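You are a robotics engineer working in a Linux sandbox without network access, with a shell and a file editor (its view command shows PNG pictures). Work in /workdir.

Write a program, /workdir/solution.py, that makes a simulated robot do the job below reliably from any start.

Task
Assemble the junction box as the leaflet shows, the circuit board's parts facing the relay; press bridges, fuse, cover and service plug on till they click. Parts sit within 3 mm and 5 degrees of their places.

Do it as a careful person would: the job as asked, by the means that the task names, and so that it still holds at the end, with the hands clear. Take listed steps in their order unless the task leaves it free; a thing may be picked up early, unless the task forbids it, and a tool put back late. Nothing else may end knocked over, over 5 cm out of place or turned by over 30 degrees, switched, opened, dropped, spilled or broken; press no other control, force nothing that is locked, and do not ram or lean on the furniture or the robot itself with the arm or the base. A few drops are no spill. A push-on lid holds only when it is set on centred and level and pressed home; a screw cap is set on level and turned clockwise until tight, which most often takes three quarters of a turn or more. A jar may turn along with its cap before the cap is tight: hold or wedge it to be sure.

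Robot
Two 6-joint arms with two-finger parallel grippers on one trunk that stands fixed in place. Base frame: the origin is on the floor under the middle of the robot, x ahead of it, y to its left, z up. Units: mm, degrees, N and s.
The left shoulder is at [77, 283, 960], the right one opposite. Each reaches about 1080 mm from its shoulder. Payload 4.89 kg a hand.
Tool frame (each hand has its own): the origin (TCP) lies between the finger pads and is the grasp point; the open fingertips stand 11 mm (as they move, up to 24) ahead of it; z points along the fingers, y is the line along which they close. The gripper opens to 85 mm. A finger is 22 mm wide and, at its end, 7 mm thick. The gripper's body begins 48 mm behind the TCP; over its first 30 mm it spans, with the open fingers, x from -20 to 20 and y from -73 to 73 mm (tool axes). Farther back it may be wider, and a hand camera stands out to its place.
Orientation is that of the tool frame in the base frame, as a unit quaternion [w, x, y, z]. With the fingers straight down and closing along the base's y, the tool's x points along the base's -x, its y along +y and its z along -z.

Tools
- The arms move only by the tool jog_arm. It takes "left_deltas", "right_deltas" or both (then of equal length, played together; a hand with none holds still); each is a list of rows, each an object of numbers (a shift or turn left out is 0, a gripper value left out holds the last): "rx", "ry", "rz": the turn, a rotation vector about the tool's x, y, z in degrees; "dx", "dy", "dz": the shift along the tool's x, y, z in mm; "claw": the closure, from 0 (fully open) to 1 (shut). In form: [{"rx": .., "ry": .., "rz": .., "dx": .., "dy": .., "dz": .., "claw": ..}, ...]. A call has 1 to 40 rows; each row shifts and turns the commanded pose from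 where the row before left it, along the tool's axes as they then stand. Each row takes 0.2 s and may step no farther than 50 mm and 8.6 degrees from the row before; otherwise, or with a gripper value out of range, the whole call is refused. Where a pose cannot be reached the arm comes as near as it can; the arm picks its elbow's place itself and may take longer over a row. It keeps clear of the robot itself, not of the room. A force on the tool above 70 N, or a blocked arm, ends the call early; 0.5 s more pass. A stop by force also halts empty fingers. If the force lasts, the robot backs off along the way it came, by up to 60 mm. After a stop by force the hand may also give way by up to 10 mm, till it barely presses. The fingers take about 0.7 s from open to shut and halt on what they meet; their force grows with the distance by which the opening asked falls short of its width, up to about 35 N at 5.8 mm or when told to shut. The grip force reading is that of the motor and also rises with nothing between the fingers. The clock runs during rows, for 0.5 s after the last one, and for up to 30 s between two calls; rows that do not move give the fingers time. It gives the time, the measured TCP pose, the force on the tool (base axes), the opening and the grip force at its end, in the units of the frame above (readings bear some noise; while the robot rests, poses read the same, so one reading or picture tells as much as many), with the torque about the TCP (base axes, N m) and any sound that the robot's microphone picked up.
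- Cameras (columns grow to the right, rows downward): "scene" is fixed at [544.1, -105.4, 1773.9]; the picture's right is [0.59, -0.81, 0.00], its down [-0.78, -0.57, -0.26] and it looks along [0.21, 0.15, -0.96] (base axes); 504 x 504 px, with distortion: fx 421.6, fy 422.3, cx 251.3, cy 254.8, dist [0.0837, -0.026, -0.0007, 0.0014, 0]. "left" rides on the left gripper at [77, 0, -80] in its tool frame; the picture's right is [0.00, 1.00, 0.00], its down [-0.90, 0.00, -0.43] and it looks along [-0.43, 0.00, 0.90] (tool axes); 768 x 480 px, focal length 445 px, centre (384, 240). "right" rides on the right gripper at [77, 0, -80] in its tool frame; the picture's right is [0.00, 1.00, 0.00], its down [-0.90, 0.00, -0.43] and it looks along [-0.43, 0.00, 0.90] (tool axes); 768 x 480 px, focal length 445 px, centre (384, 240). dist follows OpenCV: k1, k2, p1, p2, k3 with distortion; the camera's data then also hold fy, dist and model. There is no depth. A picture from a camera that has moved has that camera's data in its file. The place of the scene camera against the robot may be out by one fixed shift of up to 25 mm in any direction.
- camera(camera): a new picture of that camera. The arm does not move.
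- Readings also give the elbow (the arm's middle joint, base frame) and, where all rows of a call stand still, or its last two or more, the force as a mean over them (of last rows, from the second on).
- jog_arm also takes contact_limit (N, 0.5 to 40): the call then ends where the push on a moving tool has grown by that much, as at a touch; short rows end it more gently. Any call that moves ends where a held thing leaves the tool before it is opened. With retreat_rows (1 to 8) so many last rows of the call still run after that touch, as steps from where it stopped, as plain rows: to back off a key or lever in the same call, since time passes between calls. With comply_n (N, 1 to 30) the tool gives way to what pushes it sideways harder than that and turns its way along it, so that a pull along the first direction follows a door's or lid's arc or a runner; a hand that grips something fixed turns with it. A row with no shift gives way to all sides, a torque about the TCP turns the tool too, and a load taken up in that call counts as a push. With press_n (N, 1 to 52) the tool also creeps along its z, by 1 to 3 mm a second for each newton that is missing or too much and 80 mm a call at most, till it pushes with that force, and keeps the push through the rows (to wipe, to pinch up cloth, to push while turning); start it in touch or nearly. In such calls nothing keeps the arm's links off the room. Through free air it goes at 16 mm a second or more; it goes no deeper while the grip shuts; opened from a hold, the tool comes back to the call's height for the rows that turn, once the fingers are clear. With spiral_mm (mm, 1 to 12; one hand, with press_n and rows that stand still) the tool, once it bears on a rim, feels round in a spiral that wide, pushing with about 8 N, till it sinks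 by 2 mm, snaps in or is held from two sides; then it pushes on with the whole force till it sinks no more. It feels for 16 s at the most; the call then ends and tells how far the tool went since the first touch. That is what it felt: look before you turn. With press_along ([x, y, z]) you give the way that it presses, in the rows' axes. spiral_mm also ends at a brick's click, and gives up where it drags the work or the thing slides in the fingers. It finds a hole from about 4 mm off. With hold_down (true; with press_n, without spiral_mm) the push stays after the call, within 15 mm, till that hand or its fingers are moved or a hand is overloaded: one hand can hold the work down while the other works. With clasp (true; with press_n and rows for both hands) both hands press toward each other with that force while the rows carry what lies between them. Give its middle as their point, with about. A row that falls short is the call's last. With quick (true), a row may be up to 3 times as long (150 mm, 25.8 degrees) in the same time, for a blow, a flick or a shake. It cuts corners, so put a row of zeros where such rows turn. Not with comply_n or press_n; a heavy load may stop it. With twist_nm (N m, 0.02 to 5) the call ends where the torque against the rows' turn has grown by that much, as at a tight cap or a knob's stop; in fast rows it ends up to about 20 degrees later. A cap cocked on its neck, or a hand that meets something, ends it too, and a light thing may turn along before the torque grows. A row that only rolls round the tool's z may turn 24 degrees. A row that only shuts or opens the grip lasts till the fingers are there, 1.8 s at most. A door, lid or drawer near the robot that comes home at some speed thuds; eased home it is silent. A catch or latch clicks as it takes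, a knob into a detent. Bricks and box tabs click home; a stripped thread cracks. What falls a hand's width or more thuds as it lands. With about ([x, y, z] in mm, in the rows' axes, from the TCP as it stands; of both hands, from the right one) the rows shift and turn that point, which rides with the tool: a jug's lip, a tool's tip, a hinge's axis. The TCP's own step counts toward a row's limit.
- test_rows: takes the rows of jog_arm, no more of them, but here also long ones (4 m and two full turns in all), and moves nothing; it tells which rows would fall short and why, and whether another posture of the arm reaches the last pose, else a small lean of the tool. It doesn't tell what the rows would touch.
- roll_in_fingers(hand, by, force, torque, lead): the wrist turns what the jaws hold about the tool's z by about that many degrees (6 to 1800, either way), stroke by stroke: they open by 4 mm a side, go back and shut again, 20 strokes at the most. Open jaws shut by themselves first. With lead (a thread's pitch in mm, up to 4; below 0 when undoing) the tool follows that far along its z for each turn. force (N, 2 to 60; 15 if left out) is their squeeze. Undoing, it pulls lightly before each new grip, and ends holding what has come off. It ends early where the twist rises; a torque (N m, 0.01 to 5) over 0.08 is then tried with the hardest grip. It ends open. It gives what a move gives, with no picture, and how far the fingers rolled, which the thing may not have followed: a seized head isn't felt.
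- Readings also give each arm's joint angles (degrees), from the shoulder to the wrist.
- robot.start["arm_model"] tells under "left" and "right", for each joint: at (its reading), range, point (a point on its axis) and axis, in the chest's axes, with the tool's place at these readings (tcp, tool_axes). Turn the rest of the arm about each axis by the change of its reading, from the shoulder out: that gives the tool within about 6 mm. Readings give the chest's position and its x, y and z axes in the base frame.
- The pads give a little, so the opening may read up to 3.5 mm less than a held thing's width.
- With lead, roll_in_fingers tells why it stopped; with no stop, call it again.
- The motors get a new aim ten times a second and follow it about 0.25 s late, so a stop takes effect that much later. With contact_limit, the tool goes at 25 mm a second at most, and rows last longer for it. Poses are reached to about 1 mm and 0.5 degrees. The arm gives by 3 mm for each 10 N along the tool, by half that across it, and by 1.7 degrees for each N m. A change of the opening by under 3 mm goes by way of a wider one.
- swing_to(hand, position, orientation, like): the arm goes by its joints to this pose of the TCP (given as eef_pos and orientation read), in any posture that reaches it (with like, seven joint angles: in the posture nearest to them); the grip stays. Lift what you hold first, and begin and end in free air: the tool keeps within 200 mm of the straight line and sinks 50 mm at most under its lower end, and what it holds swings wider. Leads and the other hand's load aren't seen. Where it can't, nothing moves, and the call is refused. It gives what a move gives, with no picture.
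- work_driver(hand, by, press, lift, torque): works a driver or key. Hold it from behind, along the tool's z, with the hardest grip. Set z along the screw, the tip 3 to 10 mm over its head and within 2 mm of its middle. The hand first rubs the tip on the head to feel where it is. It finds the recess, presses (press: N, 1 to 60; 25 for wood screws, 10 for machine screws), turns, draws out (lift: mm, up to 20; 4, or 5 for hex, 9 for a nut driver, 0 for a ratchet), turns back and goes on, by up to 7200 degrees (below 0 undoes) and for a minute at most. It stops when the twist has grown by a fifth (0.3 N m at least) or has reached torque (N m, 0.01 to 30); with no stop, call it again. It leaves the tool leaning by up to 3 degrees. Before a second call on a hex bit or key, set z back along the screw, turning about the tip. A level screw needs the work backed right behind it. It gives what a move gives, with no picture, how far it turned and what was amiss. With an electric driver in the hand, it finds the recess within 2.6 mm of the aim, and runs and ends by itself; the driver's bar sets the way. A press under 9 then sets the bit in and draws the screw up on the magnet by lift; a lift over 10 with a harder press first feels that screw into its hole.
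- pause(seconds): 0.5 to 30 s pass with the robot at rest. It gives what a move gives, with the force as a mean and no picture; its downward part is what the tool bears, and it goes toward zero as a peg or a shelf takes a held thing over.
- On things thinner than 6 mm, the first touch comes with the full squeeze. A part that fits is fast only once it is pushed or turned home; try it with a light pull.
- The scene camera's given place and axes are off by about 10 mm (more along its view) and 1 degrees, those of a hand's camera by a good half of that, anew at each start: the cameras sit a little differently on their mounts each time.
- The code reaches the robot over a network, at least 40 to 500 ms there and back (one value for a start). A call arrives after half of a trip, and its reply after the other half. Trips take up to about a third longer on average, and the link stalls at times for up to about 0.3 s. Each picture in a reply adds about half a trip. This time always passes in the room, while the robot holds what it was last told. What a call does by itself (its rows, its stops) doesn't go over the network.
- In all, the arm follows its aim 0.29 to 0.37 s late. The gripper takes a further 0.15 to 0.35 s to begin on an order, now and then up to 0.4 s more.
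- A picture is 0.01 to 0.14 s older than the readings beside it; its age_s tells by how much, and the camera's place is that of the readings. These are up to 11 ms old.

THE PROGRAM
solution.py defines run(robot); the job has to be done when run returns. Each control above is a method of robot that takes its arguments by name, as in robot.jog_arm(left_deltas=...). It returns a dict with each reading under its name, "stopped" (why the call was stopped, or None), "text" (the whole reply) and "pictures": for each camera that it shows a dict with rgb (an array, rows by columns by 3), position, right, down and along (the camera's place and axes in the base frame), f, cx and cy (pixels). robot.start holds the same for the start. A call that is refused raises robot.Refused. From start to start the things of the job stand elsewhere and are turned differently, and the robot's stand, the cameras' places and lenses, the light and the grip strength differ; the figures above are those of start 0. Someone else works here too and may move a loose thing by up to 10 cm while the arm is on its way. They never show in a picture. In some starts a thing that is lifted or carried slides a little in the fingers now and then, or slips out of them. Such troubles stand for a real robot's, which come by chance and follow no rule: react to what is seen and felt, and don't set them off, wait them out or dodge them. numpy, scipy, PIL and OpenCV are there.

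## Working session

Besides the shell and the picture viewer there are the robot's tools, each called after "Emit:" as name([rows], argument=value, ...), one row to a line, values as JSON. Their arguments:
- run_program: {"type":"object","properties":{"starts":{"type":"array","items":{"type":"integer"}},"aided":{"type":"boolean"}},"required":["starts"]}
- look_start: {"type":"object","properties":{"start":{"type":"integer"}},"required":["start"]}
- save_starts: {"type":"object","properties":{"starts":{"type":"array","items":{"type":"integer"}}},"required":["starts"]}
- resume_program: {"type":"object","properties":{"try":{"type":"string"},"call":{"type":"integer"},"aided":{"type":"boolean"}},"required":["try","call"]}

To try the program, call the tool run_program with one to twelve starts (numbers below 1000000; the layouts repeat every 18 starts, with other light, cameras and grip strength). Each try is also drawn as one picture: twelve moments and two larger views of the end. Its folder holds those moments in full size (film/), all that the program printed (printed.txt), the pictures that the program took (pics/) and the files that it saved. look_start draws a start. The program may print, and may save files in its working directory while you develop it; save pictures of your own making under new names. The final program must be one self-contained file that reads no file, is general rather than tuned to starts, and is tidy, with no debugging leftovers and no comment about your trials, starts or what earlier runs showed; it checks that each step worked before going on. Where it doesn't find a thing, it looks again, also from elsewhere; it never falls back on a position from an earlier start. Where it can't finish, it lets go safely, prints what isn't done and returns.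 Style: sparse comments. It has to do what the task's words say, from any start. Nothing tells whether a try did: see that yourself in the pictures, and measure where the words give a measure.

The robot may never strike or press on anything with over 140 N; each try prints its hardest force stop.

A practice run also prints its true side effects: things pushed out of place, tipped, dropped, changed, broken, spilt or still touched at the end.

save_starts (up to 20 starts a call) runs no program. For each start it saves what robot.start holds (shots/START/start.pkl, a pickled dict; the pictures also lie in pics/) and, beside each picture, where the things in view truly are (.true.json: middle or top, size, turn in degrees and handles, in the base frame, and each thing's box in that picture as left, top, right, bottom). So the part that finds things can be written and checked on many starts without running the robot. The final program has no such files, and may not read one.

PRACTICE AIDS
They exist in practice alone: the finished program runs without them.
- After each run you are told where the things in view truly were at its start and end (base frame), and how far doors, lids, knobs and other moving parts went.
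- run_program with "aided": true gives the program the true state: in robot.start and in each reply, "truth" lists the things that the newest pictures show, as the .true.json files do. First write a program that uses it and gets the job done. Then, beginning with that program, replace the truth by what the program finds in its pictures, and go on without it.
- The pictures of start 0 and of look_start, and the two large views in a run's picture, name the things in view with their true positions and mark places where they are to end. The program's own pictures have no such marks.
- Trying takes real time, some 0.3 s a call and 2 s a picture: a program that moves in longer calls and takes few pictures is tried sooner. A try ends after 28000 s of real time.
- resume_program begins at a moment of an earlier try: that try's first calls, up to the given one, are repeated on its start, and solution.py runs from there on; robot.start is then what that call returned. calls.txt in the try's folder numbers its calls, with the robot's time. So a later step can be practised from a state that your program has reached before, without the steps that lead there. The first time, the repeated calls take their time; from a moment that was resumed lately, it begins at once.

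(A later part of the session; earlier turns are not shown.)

```bash
cd /workdir; ls; wc -l src/*.py dev/*.py
```

```text
dev
pics
runs
shots
solution.py
src
start0
tmp
   211 src/1_shapes.py
   591 src/2_vision.py
   221 src/3_arm.py
   287 src/4_plan.py
   538 src/5_job.py
    46 dev/ba.py
    11 dev/build.py
    48 dev/chaos.py
    23 dev/col.py
    18 dev/crop.py
    12 dev/crops.py
    84 dev/devlib.py
    21 dev/e1.py
    27 dev/e2.py
    39 dev/e3.py
    29 dev/e4.py
    79 dev/explib.py
    66 dev/geo.py
    14 dev/geo2.py
  1932 dev/lib.py
    17 dev/mk_hold.py
    11 dev/mont.py
    18 dev/names.py
    26 dev/ortho.py
    14 dev/resume.py
    36 dev/show.py
    18 dev/t_find.py
    10 dev/t_fit.py
    16 dev/t_hand.py
    16 dev/t_hand2.py
    22 dev/t_hold.py
    22 dev/t_hold2.py
    21 dev/t_letters.py
    29 dev/t_plan.py
    12 dev/t_pts.py
    51 dev/t_route.py
    38 dev/t_scene.py
     8 dev/t_stray.py
  4682 total
```

```bash
cd /workdir; cat src/1_shapes.py
```

```text
"""Assembles the junction box: finds each part in the pictures, seats it and checks the seat."""
from collections import Counter
from dataclasses import dataclass
from functools import cache, cached_property
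from itertools import product

import cv2
import numpy as np
from numpy.linalg import inv, norm
from scipy.ndimage import gaussian_filter
from scipy.optimize import least_squares
from scipy.sparse import coo_matrix
from scipy.sparse.csgraph import dijkstra
from scipy.spatial.distance import cdist
from scipy.spatial.transform import Rotation


class Trouble(Exception):
    """A step did not work and has to be begun again."""


# ---------------------------------------------------------------- poses (4 x 4, mm and degrees)

UP = np.array([0.0, 0.0, 1.0])


def pose(x=0.0, y=0.0, z=0.0, yaw=0.0, pitch=0.0, roll=0.0):
    T = np.eye(4)
    T[:3, :3] = Rotation.from_euler("ZYX", [yaw, pitch, roll], degrees=True).as_matrix()
    T[:3, 3] = x, y, z
    return T


def screw(values):
    """The pose of a shift (first three values) and a rotation vector (last three)."""
    T = np.eye(4)
    T[:3, :3] = Rotation.from_rotvec(values[3:], degrees=True).as_matrix()
    T[:3, 3] = values[:3]
    return T


def turn_of(T):
    return Rotation.from_matrix(T[:3, :3]).as_rotvec(degrees=True)


def yaw_of(T):
    return np.degrees(np.arctan2(T[1, 0] - T[0, 1], T[0, 0] + T[1, 1]))


def shifted(T, x=0.0, y=0.0, z=0.0):
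    T = T.copy()
    T[:3, 3] += x, y, z
    return T


def apply(T, points):
    return np.asarray(points, float) @ T[:3, :3].T + T[:3, 3]


def ride(poses, points):
    """The points, moved by each of many poses."""
    return points @ poses[:, :3, :3].transpose(0, 2, 1) + poses[:, None, :3, 3]


def unit(vectors):
    return vectors / norm(vectors, axis=-1, keepdims=True)


def apart(A, B):
    return norm(A[:3, 3] - B[:3, 3]), norm(turn_of(inv(A) @ B))


def wrap(angle):
    return (angle + 180) % 360 - 180


# ---------------------------------------------------------------- shapes

CORNERS = np.array(list(product((0.0, 1.0), repeat=3)))
# The way in which red, green and blue change from the surroundings into a box.
TINTS = {"dark": (-.58, -.58, -.58), "light": (.58, .58, .58), "warm": (.7, 0, -.7),
         "blue": (-.85, -.35, .4), "green": (-.7, .3, -.4), "any": (0, 0, 0), None: (np.nan,) * 3}


def box(x, y, length, width, foot, top, tint=None, bevel=0.0):
    """A box of a shape; one with no tint only hides and blocks."""
    return [x - length / 2, y - width / 2, foot, x + length / 2, y + width / 2, top, bevel, *TINTS[tint]]


def corners(boxes):
    return boxes[:, None, :3] + CORNERS * (boxes[:, None, 3:6] - boxes[:, None, :3])


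def distance(boxes, points):
    """From each point to the nearest box, below zero inside it."""
    out = np.maximum(boxes[:, :3] - points[:, None], points[:, None] - boxes[:, 3:6])
    return (norm(np.maximum(out, 0), axis=2) + np.minimum(out.max(2), 0)).min(1)


def crossed(boxes, points, eye, skip=0.3):
    """Which boxes stand between each point and the eye."""
    way = eye - points
    way = (way / norm(way, axis=1, keepdims=True))[:, None] + 1e-9
    a = (boxes[:, :3] + 0.05 - points[:, None]) / way
    b = (boxes[:, 3:6] - 0.05 - points[:, None]) / way
    return np.maximum(a, b).min(2) > np.maximum(np.minimum(a, b).max(2), skip)


@dataclass(eq=False)
class Kind:
    name: str
    colour: str
    boxes: np.ndarray
    outline: int = 9        # so many of the first boxes show the colour
    symmetric: bool = True
    grips: tuple = ()       # (turn of the closing line from y, width, y, foot and top of the faces to hold)

    def __post_init__(self):
        self.boxes = np.array(self.boxes, float)
        self.points = corners(self.boxes).reshape(-1, 3)
        self.size = np.ptp(self.points, axis=0)
        self.middle = (self.points.min(0) + self.points.max(0)) / 2
        self.radius = norm(self.points - self.middle, axis=1).max()

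    @cached_property
    def skin(self):
        """Points spread over the surface."""
        points = np.array([p for b in self.boxes for p in product(*(np.linspace(b[k], b[k + 3], int((b[k + 3] - b[k]) / 22 + 2))
                                                                    for k in range(3)))])
        return points[distance(self.boxes, points) > -0.1]

    @cached_property
    def patches(self):
        """Middles and outward areas of patches of the coloured surface and of its light marks, and which are marks."""
        found = []
        for (k, b), axis, side in product(enumerate(self.boxes), range(3), (0, 1)):
            mark = k >= self.outline and (b[7:] == TINTS["light"]).all()
            if mark or k < self.outline:
                size, counts = b[3:6] - b[:3], np.ceil((b[3:6] - b[:3]) / (self.radius / 3.5)).astype(int)
                shares = [[side] if j == axis else (np.arange(counts[j]) + 0.5) / counts[j] for j in range(3)]
                area = np.eye(3)[axis] * (2 * side - 1) * np.prod(np.delete(size / counts, axis))
                found += [[*b[:3] + share * size, *area, mark] for share in product(*shares) if norm(area) > 5]
        found = np.array(found)
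        found = found[distance(self.boxes, found[:, :3] + 0.04 * unit(found[:, 3:6])) > 0]
        return found[:, :3], found[:, 3:6], found[:, 6].astype(int)


SIDES = (1, -1)
CONTACTOR = Kind("contactor", "black", [box(0, 0, 44, 36, 0, 41.6, "dark", .6)]
                 + [box(12 * s, 0, 6, 6, 41.6, 53, "light", 2.9) for s in SIDES]
                 + [box(0, 18.05 * s, 36.2, .1, 18.9, 37.2, "light") for s in SIDES],
                 outline=1, grips=((0, 36, 0, 17, 41), (90, 44, 0, 17, 41)))
BRIDGE = Kind("bridge", "orange", [box(0, 0, 51, 15.8, 0, 11, "warm", .3), box(0, 0, 50.8, 15.8, 11, 19.4, "warm", 1.2)],
              grips=((0, 16, 0, 3, 19), (90, 51, 0, 3, 19)))
FUSE = Kind("fuse", "white", [box(0, 0, 39, 21.7, 0, 30, "any", .6), box(0, 0, 72, 4, 9.5, 21, "any"), box(0, 0, 35.6, 21, 29.9, 30, "light")],
            outline=1, grips=((0, 22, 0, 7, 30), (90, 72, 0, 6, 21)))
RESISTOR = Kind("resistor", "gold", [box(0, 0, 50, 17.8, 0, 25.2, "warm", .6), box(0, 0, 48.5, 15.4, 25.2, 28, "warm")],
                grips=((0, 18, 0, 15, 26), (90, 50, 0, 15, 26)))
RELAY = Kind("relay", "blue", [box(0, 0, 29.8, 23.9, 0, 34, "blue", .6)], grips=((0, 24, 0, 15, 34), (90, 30, 0, 15, 34)))
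BOARD = Kind("circuit board", "green", [box(0, 0, 69.8, 1.6, 0, 54.9, "green"), box(-16, -3.85, 22, 6.1, 20.3, 31, "light", .4),
                                        box(14, -1.6, 16, 1.6, 21, 36)],
             outline=1, symmetric=False, grips=((0, 1.6, 0, 38, 55),))
BARE_BOARD = Kind("bare board", "green", BOARD.boxes[:1])
PLUG = Kind("service plug", "orange", [box(0, 0, 31, 25.5, 0, 28.5, "warm", .3), box(0, 0, 47.8, 37.9, 28.5, 32.4, "warm", .6),
                                       box(0, 0, 39.8, 13.9, 32.4, 50.1, "warm", 1.5)],
            grips=((0, 14, 0, 34.5, 50), (90, 40, 0, 34.5, 50)))
COVER = Kind("cover", "yellow", [box(82, -12, 50, 30, 69, 69.1, "warm"), box(0, -12, 59.7, 11.7, 69, 86.9, "any", 1.5)]
             + [box(0, 76.3 * s, 246, 3.4, 66, 69, "dark") for s in SIDES]
             + [box(121.3 * s, 0, 3.4, 156, 66, 69, "dark") for s in SIDES] + [box(0, 0, 238, 148, 0, 66)],
             outline=1, symmetric=False, grips=((0, 12, -12, 71.5, 87),))
BASE = Kind("base", "grey", [box(0, 0, 250, 160, 0, 8), box(0, 0, 238, 148, 8, 19.9), box(0, 35, 72, 30, 20, 49.6, "dark", .5),
                             box(0, 35, 18.2, 12.4, 49.6, 69, "warm", 1.5)]
            + [box(-70 + 29.6 * s, -44, 11.5, 11.3, 20, 41.8, "warm") for s in SIDES]
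            + [box(-70 + 38 * s, -44, 4, 11, 20, 41.8) for s in SIDES]
            + [box(28 * s, 35, 6, 6, 49.6, 61, "light", 2.9) for s in SIDES], outline=3, symmetric=False)
HOLDER = Kind("board holder", "navy", [box(0, 0, 90, 35.8, 0, 16, "blue", .6), box(0, 0, 70, 3, 16, 59)])
EMPTY_HOLDER = Kind("empty holder", "navy", HOLDER.boxes[:1])
LEAFLET = Kind("leaflet", "white", [box(0, 15 + 15 * k, 420, 30, 0 if k == 0 else 30 * k - 30, 30 * k + 30) for k in range(9)]
               + [box(0, 96, 420, 193, 0, 5)], symmetric=False)
# Middles of the white lettering on the base: K1, K2, F1, K3, R1.
LETTERS = np.array([[-75.67, 62.9, 20], [74.75, 63, 20], [-70.63, -63.85, 20], [7.77, -63.95, 20], [74.24, -63.9, 20]])


@dataclass(eq=False)
class Thing:
    kind: Kind
    T: np.ndarray
    score: float = 0.0
    blur: float = 0.0       # how far off the pose may be
    views: tuple = ()       # pictures that show it as it lies now

    @property
    def middle(self):
        return apply(self.T, self.kind.middle)


@dataclass(eq=False)
class Seat:
    name: str
    kind: Kind
    T: np.ndarray           # on the base
    entry: float            # the height over the seat at which the part is first guided
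    clicks: bool = False


SEATS = (Seat("contactor K1", CONTACTOR, pose(-75, 35, 8), 12), Seat("contactor K2", CONTACTOR, pose(75, 35, 8), 12),
         Seat("bridge at K1", BRIDGE, pose(-45.5, 35, 49.6), 11.5, True), Seat("bridge at K2", BRIDGE, pose(45.5, 35, 49.6), 11.5, True),
         Seat("fuse", FUSE, pose(-70, -44, 20), 12.5, True),
         Seat("resistor", RESISTOR, pose(75, -44, 8), 12), Seat("relay", RELAY, pose(8, -44, 8), 12),
         Seat("circuit board", BOARD, pose(0, -5, 8), 12),
         Seat("cover", COVER, pose(0, 0, 8), 12, True), Seat("service plug", PLUG, pose(0, 35, 49.6), 27.5, True))
```

```bash
cd /workdir; cat src/2_vision.py
```

```text
# ---------------------------------------------------------------- pictures

class View:
    """A picture with its camera; mount corrects the camera's given pose."""

    def __init__(self, picture, mount=None):
        self.raw = picture["rgb"]
        u, _, v = np.linalg.svd(np.stack([picture["right"], picture["down"], picture["along"]], 1))
        self.given = np.eye(4)
        self.given[:3, :3], self.given[:3, 3] = u @ v, picture["position"]
        self.T = self.given if mount is None else self.given @ mount
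        self.focal = picture["f"]
        self.centre = np.array([picture["cx"], picture["cy"]], float) - 0.5
        self.size = np.array(self.raw.shape[1::-1])
        self.blockers = []

    @cached_property
    def rgb(self):
        return self.raw.astype(np.float32)

    @property
    def eye(self):
        return self.T[:3, 3]

    def project(self, points, T=None):
        seen = apply(inv(self.T if T is None else T), points)
        depth = np.maximum(seen[..., 2], 1.0)
        return np.clip(seen[..., :2] / depth[..., None], -5, 5) * self.focal + self.centre, depth

    def sample(self, image, pixels):
        return cv2.remap(image, pixels.astype(np.float32), None, cv2.INTER_LINEAR, borderMode=cv2.BORDER_CONSTANT)

    def drop(self, points, z):
        """Where points appear on the level z."""
        return self.eye[:2] + (points[..., :2] - self.eye[:2]) * ((self.eye[2] - z) / np.maximum(self.eye[2] - points[..., 2:], 5))

    def sees(self, points, border=4, others=()):
        pixels, _ = self.project(points)
        seen = ((pixels > border) & (pixels < self.size - 1 - border)).all(1)
        for boxes, T in [*self.blockers, *others]:
            back = inv(T)
            seen &= ~crossed(boxes, apply(back, points), apply(back, self.eye)).any(1)
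        return seen

    @cached_property
    def open(self):
        return 1 - self.fill(hull for boxes, T in self.blockers for hull in apply(T, corners(boxes))).astype(np.float32)

    @cached_property
    def tones(self):
        """Redness, blueness and lightness, against those of the bench."""
        logs = np.log(cv2.GaussianBlur(self.rgb, (0, 0), 0.7) + 4)
        tones = np.dstack([logs[..., 0] - logs[..., 1], logs[..., 2] - logs[..., 1], logs.mean(2)])
        small = cv2.resize(tones, None, fx=0.25, fy=0.25, interpolation=cv2.INTER_AREA)
        cool = small[..., 1] - small[..., 0]
        lit = (self.open[2::4, 2::4] > 0) & (small[..., 2] > 3.9)
        levels = np.arange(-0.2, 0.7, 0.01)
        shares = np.array([np.mean(np.exp(-0.5 * ((cool[lit] - level) / 0.025) ** 2)) for level in levels])
        peaks = [k for k in range(1, len(levels) - 1) if shares[k - 1] <= shares[k] > max(shares[k + 1], 0.06)]
        bench = lit & (abs(cool - levels[peaks[-1] if peaks else shares.argmax()]) < 0.07)
        usual = np.median(small[bench], 0)
        weight = (bench & (abs(small[..., 2] - usual[2]) < 0.4)).astype(np.float32)[..., None]
        local = (cv2.GaussianBlur(small * weight, (0, 0), 14) + 0.02 * usual) / (cv2.GaussianBlur(weight, (0, 0), 14)[..., None] + 0.02)
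        return tones - cv2.resize(local, tuple(self.size))

    def mask(self, colour):
        red, blue, light = np.moveaxis(self.tones, 2, 0)
        cool = blue - red
        plain = (cool < -0.09) & (cool > -0.5)
        return {"bench": lambda: (abs(cool) < 0.09) & (abs(light) < 0.45),
                "grey": lambda: (plain & (light < -0.05)) | (light < -0.7) | (red > 0.4),
                "black": lambda: plain | ((light < -0.8) & (abs(cool + 0.1) < 0.3)) | ((light < -1.4) & (abs(cool) < 0.6)),
                "white": lambda: (cool < -0.14) & (cool > -0.5) & (light > -0.35),
                "orange": lambda: (red > 0.42 - 0.25 * np.clip(light * 3, 0, 1)) & (blue < -0.3) & (red > -0.42 * blue),
                "gold": lambda: (red > 0.1) & (red < 0.5) & (blue < -0.45) & (red < -0.6 * blue),
                "yellow": lambda: (red > 0.05) & (red < 0.36) & (blue < -0.4) & (light > -0.3),
                "blue": lambda: (cool > 0.08) & (blue > 0.085),
                "green": lambda: (red < -0.15) & (blue < -0.08),
                "navy": lambda: ((cool > 0.12) & (blue > 0.085)) | ((red < -0.15) & (blue < -0.08)) | (light < -0.9),
                }[colour]().astype(np.float32)

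    def fill(self, hulls):
        mask = np.zeros(self.rgb.shape[:2], np.uint8)
        for hull in hulls:
            cv2.fillConvexPoly(mask, cv2.convexHull(np.round(self.project(hull)[0]).astype(np.int32)), 1)
        return mask

    def covered(self, thing):
        """The pixels that a thing covers."""
        return self.fill(apply(thing.T, corners(thing.kind.boxes[:thing.kind.outline]))) * self.open > 0


class Chart:
    """A view laid out on a level, with rows along y and columns along x."""

    def __init__(self, view, z, low, high, cell):
        self.view, self.z, self.low, self.cell = view, z, np.array(low, float), cell
        x, y = np.meshgrid(np.arange(low[0], high[0], cell), np.arange(low[1], high[1], cell))
        self.pixels = view.project(np.dstack([x, y, np.full_like(x, z)]))[0]
        self.open = view.sample(view.open, self.pixels)

    def lay(self, image):
        return self.view.sample(image, self.pixels)

    def paint(self, canvas, hulls, value, origin=None, grow=0.0):
        for hull in hulls:
            cells = (self.view.drop(hull, self.z) - (self.low if origin is None else origin)) / self.cell
            polygon = cv2.convexHull(np.round(np.clip(cells, -3000, 3000) * 16).astype(np.int32))
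            cv2.fillConvexPoly(canvas, polygon, value, shift=4)
            if grow:
                cv2.polylines(canvas, [polygon], True, value, max(1, int(2 * grow / self.cell)), shift=4)
        return canvas

    def match(self, mask, hulls_at, at, yaws, reach, rim):
        """The best (score, xy, yaw) of a silhouette near a place: filled inside, empty around."""
        best = (-1.0, at, 0.0)
        span = max(norm(self.view.drop(np.vstack(hulls_at(at, yaw)), self.z) - at, axis=1).max() for yaw in yaws[::3])
        half, slack = int((min(span, 700) + rim) / self.cell) + 2, int(reach / self.cell) + 1
        col, row = np.round((at - self.low) / self.cell).astype(int)
        at = self.low + self.cell * np.array([col, row])
        side = (2 * (half + slack) + 1,) * 2
        move = np.float32([[1, 0, half + slack - col], [0, 1, half + slack - row]])
        inside, known = (cv2.warpAffine(a, move, side, flags=cv2.INTER_NEAREST) for a in (mask * self.open, self.open))
        inside += 0.4 * (1 - known)
        disc = cv2.getStructuringElement(cv2.MORPH_ELLIPSE, (2 * max(1, round(rim / self.cell)) + 1,) * 2)
        for yaw in yaws:
            shape = self.paint(np.zeros((2 * half + 1,) * 2, np.float32), hulls_at(at, yaw), 1.0, at - half * self.cell)
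            ring = cv2.dilate(shape, disc) - shape
            scores = cv2.matchTemplate(inside, shape / shape.sum() - ring / max(ring.sum(), 1), cv2.TM_CCORR)
            _, score, _, cell = cv2.minMaxLoc(scores)
            if score > best[0]:
                best = (score, at + (np.array(cell) - slack) * self.cell, yaw)
        return best

    def blobs(self, mask, least, most):
        count, _, stats, middles = cv2.connectedComponentsWithStats((mask * self.open > 0.5).astype(np.uint8))
        areas = stats[:, cv2.CC_STAT_AREA] * self.cell ** 2
        return [(self.low + middles[k] * self.cell, stats[k, 2:4].max() * self.cell)
                for k in range(1, count) if least < areas[k] < most]


def spot(view, kind, floor, low, high, hidden=(), rest=np.eye(4)):
    """Things of a kind that stand on the level floor between two corners, best first."""
    shape = apply(rest, corners(kind.boxes[:kind.outline]))
    extent = np.ptp(shape.reshape(-1, 3), axis=0)
    middle = (shape.min((0, 1)) + shape.max((0, 1))) / 2
    large = extent.max() > 150
    cell = 3.0 if large else float(np.clip((view.eye[2] - floor) / view.focal * 1.2, 0.8, 1.6))
    chart = Chart(view, floor + (15 if large else middle[2]), low, high, cell)
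    mask = chart.lay(view.mask(kind.colour))
    chart.paint(mask, hidden, 0.0, grow=4)

    def placed(xy, yaw):
        return pose(*xy, floor, yaw) @ pose(-middle[0], -middle[1]) @ rest

    def hulls_at(xy, yaw):
        return apply(pose(*xy, floor, yaw), shape - [middle[0], middle[1], 0])

    area = extent[0] * max(extent[1], 6)
    whole = rest[2, 2] < 0.9
    found = []
    opened = cv2.morphologyEx(mask, cv2.MORPH_OPEN, np.ones((5, 5) if large else (2, 2), np.uint8))
    for at, span in chart.blobs(opened, 0.25 * area, 9 * area + 4000):
        rim = 12 if large else 5
        reach = max(12.0, (span - extent[:2].min()) / 2)
        for _ in range(1 if large or span < extent.max() * 1.7 else 2):
            _, xy, yaw = chart.match(mask, hulls_at, at, np.arange(0, 360 if whole else 180, 10), reach, rim)
            score, xy, yaw = chart.match(mask, hulls_at, xy, yaw + np.arange(-8, 9, 2), 3 * cell, rim)
            if score > 0.3:
                found.append(Thing(kind, placed(xy, yaw), score))
                chart.paint(mask, hulls_at(xy, yaw), 0.0)
    return sorted(found, key=lambda thing: -thing.score)


def spot_leaflet(view, floor, low, high):
    """The white sheet that leans back from the bench, with bench along its foot and lower sides."""
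    chart = Chart(view, floor, low - 300, high + 300, 4.0)
    white, bench = (chart.lay(cv2.GaussianBlur(view.mask(colour), (0, 0), 1.5)) for colour in ("white", "bench"))
    foot, side, slope = np.linspace(-195, 195, 12), np.linspace(15, 130, 5), np.array([0, 0.45, 0.89])
    sheet = np.array([[x, 0, 0] + up * slope for x in foot for up in (8, 60)] + [[s * 202, 0, 0] + up * slope for s in SIDES for up in side])
    around = np.array([[x, -12, 0] for x in foot] + [[s * 226, 0, 0] + up * slope for s in SIDES for up in side])
    best = (0.0, None)
    for step, yaws in ((12, np.arange(-130, -49, 4)), (3, np.arange(-4, 5))):
        if best[1] is not None:
            low, high, yaws = best[1][:2, 3] - 15, best[1][:2, 3] + 15, yaws + yaw_of(best[1])
        x, y = (a.ravel() for a in np.meshgrid(np.arange(low[0], high[0], step), np.arange(low[1], high[1], step)))
        for yaw in yaws:
            def seen(image, points):
                points = np.c_[x, y, 0 * x][:, None] + apply(pose(z=floor, yaw=yaw), points)
                return view.sample(image, (view.drop(points, floor) - chart.low) / chart.cell).mean(1)
            scores = seen(white, sheet) * (seen(bench, around) + 1 - seen(white, around)) / 2
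            if scores.max() > best[0]:
                best = (scores.max(), pose(x[scores.argmax()], y[scores.argmax()], floor, yaw))
    return [Thing(LEAFLET, best[1], best[0], 8.0)] if best[0] > 0.5 else []


def spot_cover(view, floor, low, high, hidden=()):
    """A yellow label with the cover's dark rim round it."""
    chart = Chart(view, floor + 69, low, high, 1.5)
    mask = chart.paint(chart.lay(view.mask("yellow")), hidden, 0.0)
    grey = chart.lay(view.rgb.mean(2))
    dark = np.clip(cv2.morphologyEx(grey, cv2.MORPH_BLACKHAT, np.ones((7, 7), np.uint8)) / (grey + 20) * 4, 0, 1)
    dark = cv2.GaussianBlur(cv2.dilate(np.where(chart.open > 0.9, dark, np.float32(0.3)), np.ones((3, 3), np.uint8)), (0, 0), 1)
    rim = np.array([[x, 76 * s] for x in np.linspace(-115, 115, 24) for s in SIDES]
                   + [[121 * s, y] for y in np.linspace(-70, 70, 15) for s in SIDES]) - [82, -12]
    label = np.array(list(product((-23, -12, 0, 12, 23), (-13, 13))))
    found = []
    for at, span in chart.blobs(cv2.morphologyEx(mask, cv2.MORPH_CLOSE, np.ones((7, 7), np.uint8)), 500, 2400):
        starts = at + np.array(list(product(np.arange(-9, 10, 1.5), repeat=2)))
        best = (0.0, None)
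        for yaw, scale in product(np.arange(0, 360, 1.5), (0.97, 1.0, 1.03)):
            turn = pose(yaw=yaw)[:2, :2].T * scale
            dim, lit = (view.sample(image, (starts[:, None] + points @ turn - chart.low) / chart.cell).mean(1)
                        for image, points in ((dark, rim), (mask, label)))
            scores = dim * (0.4 + 0.6 * lit)
            if scores.max() > best[0]:
                best = (scores.max(), pose(*starts[scores.argmax()], floor, yaw) @ pose(-82, 12))
        if best[0] > 0.33:
            found.append(Thing(COVER, best[1], best[0]))
    return sorted(found, key=lambda thing: -thing.score)[:1]


def spot_base(view, floor, low, high, hidden=()):
    """The grey plate, turned so that the tower and the copper lie where they belong."""
    tower = [[x, y, 50] for x in (-20, -15, 15, 20) for y in (28, 42)]
    copper = [[0, 35, 65], [-100, -44, 35], [-40, -44, 35]]
    warm = cv2.dilate((view.tones[..., 0] > 0.35).astype(np.float32), np.ones((21, 21), np.uint8))

    def likeness(T):
        return sum(view.sample(image, view.project(apply(T, points))[0][None]).mean()
                   for image, points in ((-view.tones[..., 2], tower), (2 * warm, copper)))

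    return [Thing(BASE, max((base.T, base.T @ pose(yaw=180)), key=likeness), base.score)
            for base in spot(view, BASE, floor, low, high, hidden)[:1] if base.score > 0.5]


def spot_parts(view, kinds, floor, low, high, hidden=(), others=()):
    """Small things on the bench; where two kinds claim a place, the likelier one has it."""
    found = []
    for kind in kinds:
        for thing in spot(view, kind, floor, low, high, hidden):
            if view.sees(apply(thing.T, kind.points)).mean() > 0.85 and on_bench(view, thing):
                thing.T, share = fit([view], kind, thing.T, thing.T, [3, 3, 0, 0, 0, 4], others)
                thing.score = (thing.score + share) / 2
                if thing.score > 0.45 and shaded_like(view, thing):
                    found.append(thing)
    kept, taken = [], np.zeros(view.open.shape, bool)
    for thing in sorted(found, key=lambda thing: -thing.score):
        covered = view.covered(thing)
        if taken[covered].mean() < 0.25:
            kept.append(thing)
            taken |= covered
    return kept


def shaded_like(view, thing):
    """Tells apart the kinds that share a hue."""
    red, blue, light = view.tones[view.covered(thing)].T
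    if thing.kind is CONTACTOR:
        return np.mean(light < -0.6) > 0.12
    if thing.kind is FUSE:
        return np.mean(light < -0.6) < 0.08 and np.mean(light > 0.1) > 0.25
    green = np.mean((red < -0.15) & (blue < -0.08))
    if thing.kind is RELAY:
        return green < 0.03 and np.mean(light > -0.55) > 0.25
    return thing.kind is not HOLDER or green > 0.02


def hulls(thing, grow=0.0):
    boxes = thing.kind.boxes + np.r_[-grow, -grow, 0, grow, grow, grow, np.zeros(4)]
    return list(apply(thing.T, corners(boxes)))


def on_bench(view, thing):
    """Whether bench shows round a thing."""
    angles = np.linspace(0, 2 * np.pi, 24, endpoint=False)
    ring = np.vstack([thing.middle + (thing.kind.radius + out) * np.c_[np.cos(angles), np.sin(angles), 0 * angles] for out in (8, 25)])
< truncated lines 280-344 >
...T, frame, freedom, others=(), search=2.0):
    """Moves a pose about frame's axes (freedom: likely shifts and turns) till its outlines lie on edges.

    It first searches that many times as far as is likely. Gives the pose and the share of the outline found."""
    freedom = np.array(freedom, float)
    basis = np.eye(6)[freedom > 0] * freedom[freedom > 0, None]
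    inner = inv(frame) @ T
    x = np.zeros(len(basis))

    def placed(x):
        return frame @ screw(x @ basis) @ inner

    def across(view, points, normals, owners, T):
        pixels, depth = view.project(apply(T, points))
        return pixels + normals * (owners[:, 6] * view.focal / depth)[:, None]

    def edges(span, reach):
        T, nudged = placed(x), [placed(x + 0.01 * step) for step in np.eye(len(x))]
        found = []
        for view in views:
            outline = outline_points(view, kind.boxes, T, others)
            if len(outline[1]):
                pixels = across(view, *outline, T)
                slopes = np.stack([((across(view, *outline, N) - pixels) * outline[1]).sum(1) / 0.01 for N in nudged], 1)
                found.append((view, pixels, outline[1], outline[2][:, 7:], slopes))
        if sum(len(sight[1]) for sight in found) < 12:
            return None
        slopes = np.vstack([sight[4] for sight in found])
        reach = min(reach + int(span * abs(slopes).sum(1).max()), 60)
        profiles = [edge_strengths(*sight[:4], reach) for sight in found]
        return slopes, profiles[0][0], np.vstack([profile[1] for profile in profiles])

    for span in (search, search / 4) if search else ():
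        if not (seen := edges(span, 2)):
            return T, 0.0
        slopes, steps, strength = seen
        tries = np.array(list(product(np.linspace(-span, span, int(6000 ** (1 / len(x))) // 2 * 2 + 1), repeat=len(x))))
        coarse = np.median(abs(slopes).sum(1)) * (tries[1, -1] - tries[0, -1])
        evidence = cv2.dilate(np.clip((strength - 2) / 8, 0, 1).astype(np.float32), np.ones((1, 2 * int(coarse / 2 + 1) + 1), np.uint8))
        evidence = cv2.GaussianBlur(evidence, (9, 1), 1.5)
        columns = np.clip(np.round(2 * (tries @ slopes.T - steps[0])).astype(int), 0, len(steps) - 1)
        scores = evidence[np.arange(len(slopes)), columns].mean(1) - 0.004 * ((x + tries) ** 2).sum(1)
        x = x + tries[scores.argmax()]

    share = 0.0
    for reach in (3, 2, 2):
        if not (seen := edges(0, reach)):
            return T, 0.0
        slopes, (offsets, merit) = seen[0], nearest_edges(*seen[1:])
        sharp = np.clip((merit - 2) / 8, 0, 1)
        step = np.zeros(len(x))
        for scale in (reach, reach / 2, reach / 3, reach / 4, reach / 4):
            weights = sharp / (1 + ((offsets - slopes @ step) / scale) ** 2)
            step = np.linalg.solve((slopes.T * weights) @ slopes + 2 * np.eye(len(x)), (slopes.T * weights) @ offsets - 2 * x)
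        x = x + step
        share = float(np.mean((abs(offsets - slopes @ step) < 1.1) & (sharp > 0.3)))
    return placed(x), share


def level_evidence(view, kind, T, others=()):
    """The share of a shape's outline that lies on edges, counting most the edges that tell its height."""
    points, normals, owners = outline_points(view, kind.boxes, T, others)
    if len(points) < 8:
        return 0.0
    pixels, depth = view.project(apply(T, points))
    telling = abs(((view.project(apply(shifted(T, z=1), points))[0] - pixels) * normals).sum(1)) ** 2 + 0.002
    pixels += normals * (owners[:, 6] * view.focal / depth)[:, None]
    offsets, merit = nearest_edges(*edge_strengths(view, pixels, normals, owners[:, 7:], 3))
    return np.average(np.clip((merit - 2) / 10, 0, 1) * np.exp(-0.5 * (offsets / 1.5) ** 2), weights=telling)


def letters_due(view, T, others=()):
    """Which letters of a base at T should show."""
    frames = LETTERS[:, None] + [[x, y, 0.3] for x in (-7.5, 0, 7.5) for y in (-5, 5)]
    seen = view.sees(apply(T, frames.reshape(-1, 3)), 3, [(BASE.boxes[2:], T), *others])
    return np.flatnonzero(seen.reshape(len(LETTERS), -1).all(1))


def read_letters(view, T, others=(), slack=5.0):
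    """The pixel middles of the base's lettering near where the pose T puts it."""
    found = {}
    grey = view.rgb.mean(2)
    x, y = np.meshgrid(np.arange(-7 - slack, 7 + slack, 0.25), np.arange(-5 - slack, 5 + slack, 0.25))
    for k in letters_due(view, T, others):
        middle = LETTERS[k]
        pixels, _ = view.project(apply(T, middle + np.dstack([x, y, 0 * x])))
        patch = view.sample(grey, pixels)
        lift = cv2.morphologyEx(patch, cv2.MORPH_TOPHAT, np.ones((17, 17), np.uint8))
        lift[view.sample(view.tones[..., 0], pixels) > 0.4] = 0
        ground = np.median(patch)
        if lift.max() < max(25, 0.25 * ground):
            continue
        ink = ((lift > 0.5 * lift.max()) & (patch > ground + 0.35 * lift.max())).astype(np.uint8)
        count, labels, stats, _ = cv2.connectedComponentsWithStats(cv2.dilate(ink, np.ones((5, 11), np.uint8)))
        for label in range(1, count):
            width, height = (stats[label, 2] - 10) / 4, (stats[label, 3] - 4) / 4
            if 8.5 < width < 13.5 and 5 < height < 8.8:
                weight = np.maximum(patch - np.median(patch[(labels == label) & (ink == 0)]) - 0.25 * lift.max(), 0) * (labels == label)
                spot = middle + [(weight * x).sum() / weight.sum(), (weight * y).sum() / weight.sum(), 0]
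                found[k] = view.project(apply(T, spot))[0]
    return found


def base_by_letters(view, T, others, slack, spread, least):
    """The base's pose, if at least so many letters are read and agree; spread is its likely error in mm."""
    letters = read_letters(view, T, others, slack)

    def misses(x):
        pixels, depth = view.project(apply(T @ pose(x[0], x[1], 0, x[2]), LETTERS[list(letters)]))
        return (pixels - list(letters.values())) * depth[:, None] / view.focal

    while len(letters) >= least:
        x = least_squares(lambda x: np.r_[misses(x).ravel() / 0.3, x / [1, 1, 0.4] / spread], np.zeros(3)).x
        worst = norm(misses(x), axis=1)
        if worst.max() < 1.2:
            return T @ pose(x[0], x[1], 0, x[2])
        del letters[list(letters)[worst.argmax()]]
    return None


def board_way_round(views, T, others):
    """Of the four ways in which the board can fill its outline, the one that its white connector shows, if any."""
    connector = np.array(list(product((-23, -16, -9), (-6.9,), (23, 26, 29))) + list(product((-23, -16, -9), (-5.5, -3.5), (20.3, 31))))
    half = BOARD.size[2] / 2
    found = []
    for yaw, pitch in product((0, 180), repeat=2):
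        turned = T @ pose(z=half, yaw=yaw, pitch=pitch) @ pose(z=-half)
        points = apply(turned, connector)
        white = max(np.mean(view.sample(view.mask("white"), view.project(points)[0][None])[0]
                            * view.sees(points, others=[(BOARD.boxes[:1], turned), *others])) for view in views)
        found.append((white, turned))
    found.sort(key=lambda option: -option[0])
    log("   way round", [round(float(option[0]), 2) for option in found])  #D
    return found[0][1] if found[0][0] > found[1][0] + 0.12 else None


# ---------------------------------------------------------------- parts that lie anyhow

def strays(view, kind, floor, known):
    """Two pictures, above 0 where the body and the light marks of a stray part may be, below where they are not."""
    scale = view.focal / (view.eye[2] - floor)
    mask, grey, light = view.mask(kind.colour), view.mask("black"), view.tones[..., 2]
    around, weight = (cv2.GaussianBlur(image * np.maximum(grey, 0.05), (0, 0), 14 * scale) for image in (light, 1))
    contrast = np.clip((light - around / weight) / 0.5, -1, 1)
    body = 1.6 * mask - 0.6
    if kind in (CONTACTOR, FUSE):
        # The room beyond the bench is as grey as these, and so is the base, where only contrast tells.
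        beyond = cv2.morphologyEx(cv2.medianBlur(grey, 5), cv2.MORPH_OPEN, np.ones((int(90 * scale),) * 2, np.uint8))
        on_base = view.fill(hull for thing in known if thing.kind is BASE for hull in hulls(thing, 2))
        body = np.where(mask * on_base > 0, -contrast - 0.1 if kind is CONTACTOR else np.clip(2.5 * contrast - 0.6, -0.6, 1),
                        body - mask * cv2.dilate(beyond, np.ones((int(40 * scale),) * 2, np.uint8)))
    signs = np.dstack([body, np.where(grey > 0, contrast, -0.6)]).astype(np.float32)
    for thing in known:
        for hull in hulls(thing, 1.5)[2 * (thing.kind is BASE):] if thing.kind is not COVER else ():
            covered = view.fill([hull]) > 0
            if covered.any() and mask[covered].mean() > 0.4:
                signs[covered & (mask > 0)] = 0
    return signs * view.open[..., None]


def relief(floor, low, high, known):
    """How high the known things stand between two corners, by the millimetre; all are drawn a little slim."""
    layers = [(hull[:, 2].max(), hull[:, 2].max(), hull) for thing in known for hull in hulls(thing)]
    layers += [(floor + 20, floor + 8, apply(thing.T @ seat.T, corners(seat.kind.boxes)[0])) for thing in known for seat in SEATS
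               if thing.kind is BASE and not seat.clicks]
    heights = np.full(np.int32(high - low)[::-1], floor, np.float32)
    for _, height, hull in sorted(layers, key=lambda layer: layer[0]):
        cv2.fillConvexPoly(heights, cv2.convexHull(np.int32(hull[:, :2] - low)), height)
    return cv2.erode(heights, np.ones((5, 5), np.uint8))


class Hunt:
    """The search for a part in any pose between two corners."""

    def __init__(self, views, kind, floor, low, high, known):
        self.views, self.kind, self.known = views, kind, known
        self.signs = [strays(view, kind, floor, known) for view in views]
        self.corner, self.relief = low - 200, relief(floor, low - 200, high + 200, known)
        self.middle = kind.patches[0].mean(0)
        cell = max(3.5, np.max(high - low) / 200)
        grid = np.stack(np.meshgrid(*(np.arange(a, b, cell) for a, b in zip([*low, floor + 1], [*high, floor + 150]))), -1)
        rows = grid.reshape(len(grid), -1, 3)
        votes = sum(view.sample(cv2.GaussianBlur(signs[..., 0], (0, 0), cell / 3 * view.focal / (view.eye[2] - floor)), view.project(rows)[0])
                    for view, signs in zip(views, self.signs))
        votes = (np.maximum(votes - 0.8, 0) * (self.depths(rows) < 0)).reshape(grid.shape[:3])
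        mass = gaussian_filter(votes, np.sort(np.ptp(kind.patches[0], axis=0))[1] / 3 / cell, mode="constant").max(2)
        self.places, self.mass = grid[:, :, 0].reshape(-1, 3), mass.ravel()
        if kind is CONTACTOR:
            self.mass += 0.5 * (self.depths(grid[:, :, 0]) > 5).ravel() * np.any([norm(self.places - thing.middle, axis=1) < 160 for thing in known if thing.kind is BASE], 0)
        self.likeliest = self.places[self.mass.argmax(), :2] if self.mass.max() > 0.03 else None
        log("   votes", self.mass.max(), self.likeliest)  #D

    def depths(self, points):
        return self.views[0].sample(self.relief, points[..., :2] - self.corner) - points[..., 2]

    def rate(self, poses, blur):
        """How much of the stray colour each pose covers and how little else, in square millimetres; and its whole area."""
        middles, areas, marks = self.kind.patches
        points, areas = ride(poses, middles), areas @ poses[:, :3, :3].transpose(0, 2, 1)
        total = whole = 0
        for view, signs in zip(self.views, self.signs):
            facing = np.maximum(areas @ unit(view.eye - poses[:, :3, 3])[..., None], 0)[..., 0] * (1 + 2 * marks)
            seen = view.sample(cv2.GaussianBlur(signs, (0, 0), blur), view.project(points)[0])
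            total, whole = total + (facing * np.where(marks, seen[..., 1], seen[..., 0])).sum(1), whole + facing.sum(1)
        return total, whole

    def placed(self, turns, middles):
        """Poses that are let down till they touch."""
        poses = np.tile(np.eye(4), (len(turns), 1, 1))
        poses[:, :3, :3], poses[:, :3, 3] = turns, middles - turns @ self.middle
        poses[:, 2, 3] += self.depths(ride(poses, self.kind.skin)).max(1)
        return poses

    def climb(self, poses, spreads, chance):
        for spread in spreads:
            steps = spread * chance.normal(size=(len(poses), 20, 6)) * (chance.random((len(poses), 20, 6)) < np.linspace(0, 1, 20)[:, None])
            turns = Rotation.from_rotvec(2.5 * steps[..., 3:].reshape(-1, 3), degrees=True).as_matrix() @ np.repeat(poses[:, :3, :3], 20, 0)
            tries = self.placed(turns, (ride(poses, self.middle[None]) + steps[..., :3]).reshape(-1, 3))
            poses = tries[self.rate(tries, 1 + spread)[0].reshape(-1, 20).argmax(1) + 20 * np.arange(len(poses))]
        return poses[np.argsort(-self.rate(poses, 1)[0])]

    def rough_poses(self):
        """Climbs from random poses, and again from each quarter turn of the best, since boxes look alike from all sides."""
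        chance, count, quarters = np.random.default_rng(0), 12000, Rotation.create_group("O").as_matrix()
        turns = Rotation.from_quat(chance.normal(size=(count, 4)) * np.tile([[0, 0, 1, 1], [.1, .1, 1, 1], [0, 0, 1, 1], [1, 1, 1, 1]], (count // 4, 1))).as_matrix()
        turns[2::4] = turns[2::4] @ chance.choice(quarters, count // 4)
        poses = self.placed(turns, chance.choice(self.places, count, p=self.mass / self.mass.sum()))
        poses = self.climb(poses[np.argsort(-self.rate(poses, 5)[0])[:70]], np.geomspace(5, 1, 9), chance)[:3]
        poses = self.placed((poses[:, None, :3, :3] @ quarters).reshape(-1, 3, 3), np.repeat(ride(poses, self.middle[None])[:, 0], 24, 0))
        return self.climb(poses, np.geomspace(3, 0.5, 7), chance)

    def best(self, guesses=()):
        """The likeliest pose, by colour, by edges and by what can bear it."""
        kind, poses, found = self.kind, [], []
        for T in self.rough_poses():
            twins = [T, T @ pose(yaw=180)] if kind.symmetric else [T]
            if len(poses) < 8 and all(max(apart(twin, other)) > 15 for twin in twins for other in poses):
                poses.append(T)
        area = self.rate(poses[0][None], 1)[1][0]
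        others = [(thing.kind.boxes, thing.T) for thing in self.known if thing.kind is not COVER]
        for k, T in enumerate([*guesses, *poses]):
            for freedom in (2.0, 1.0):
                T, share = fit(self.views, kind, T, T @ pose(*self.middle), [freedom] * 3 + [freedom * 100 / (kind.radius + 10)] * 3, others)
            gap = abs(self.depths(ride(T[None], kind.skin)).max()) * (k >= len(guesses))
            cover = self.rate(T[None], 1)[0][0] / area
            found.append(Thing(kind, T, (share + cover) / 2 - 0.02 * np.clip(gap - 1, 0, 5) + 0.06 * T[2, 2]))
            log("      maybe", found[-1].middle.round(1), brief(T)[3:], "share", share, "cover", cover, "gap", gap, "score", found[-1].score)  #D
        return max(found, key=lambda thing: thing.score)
```

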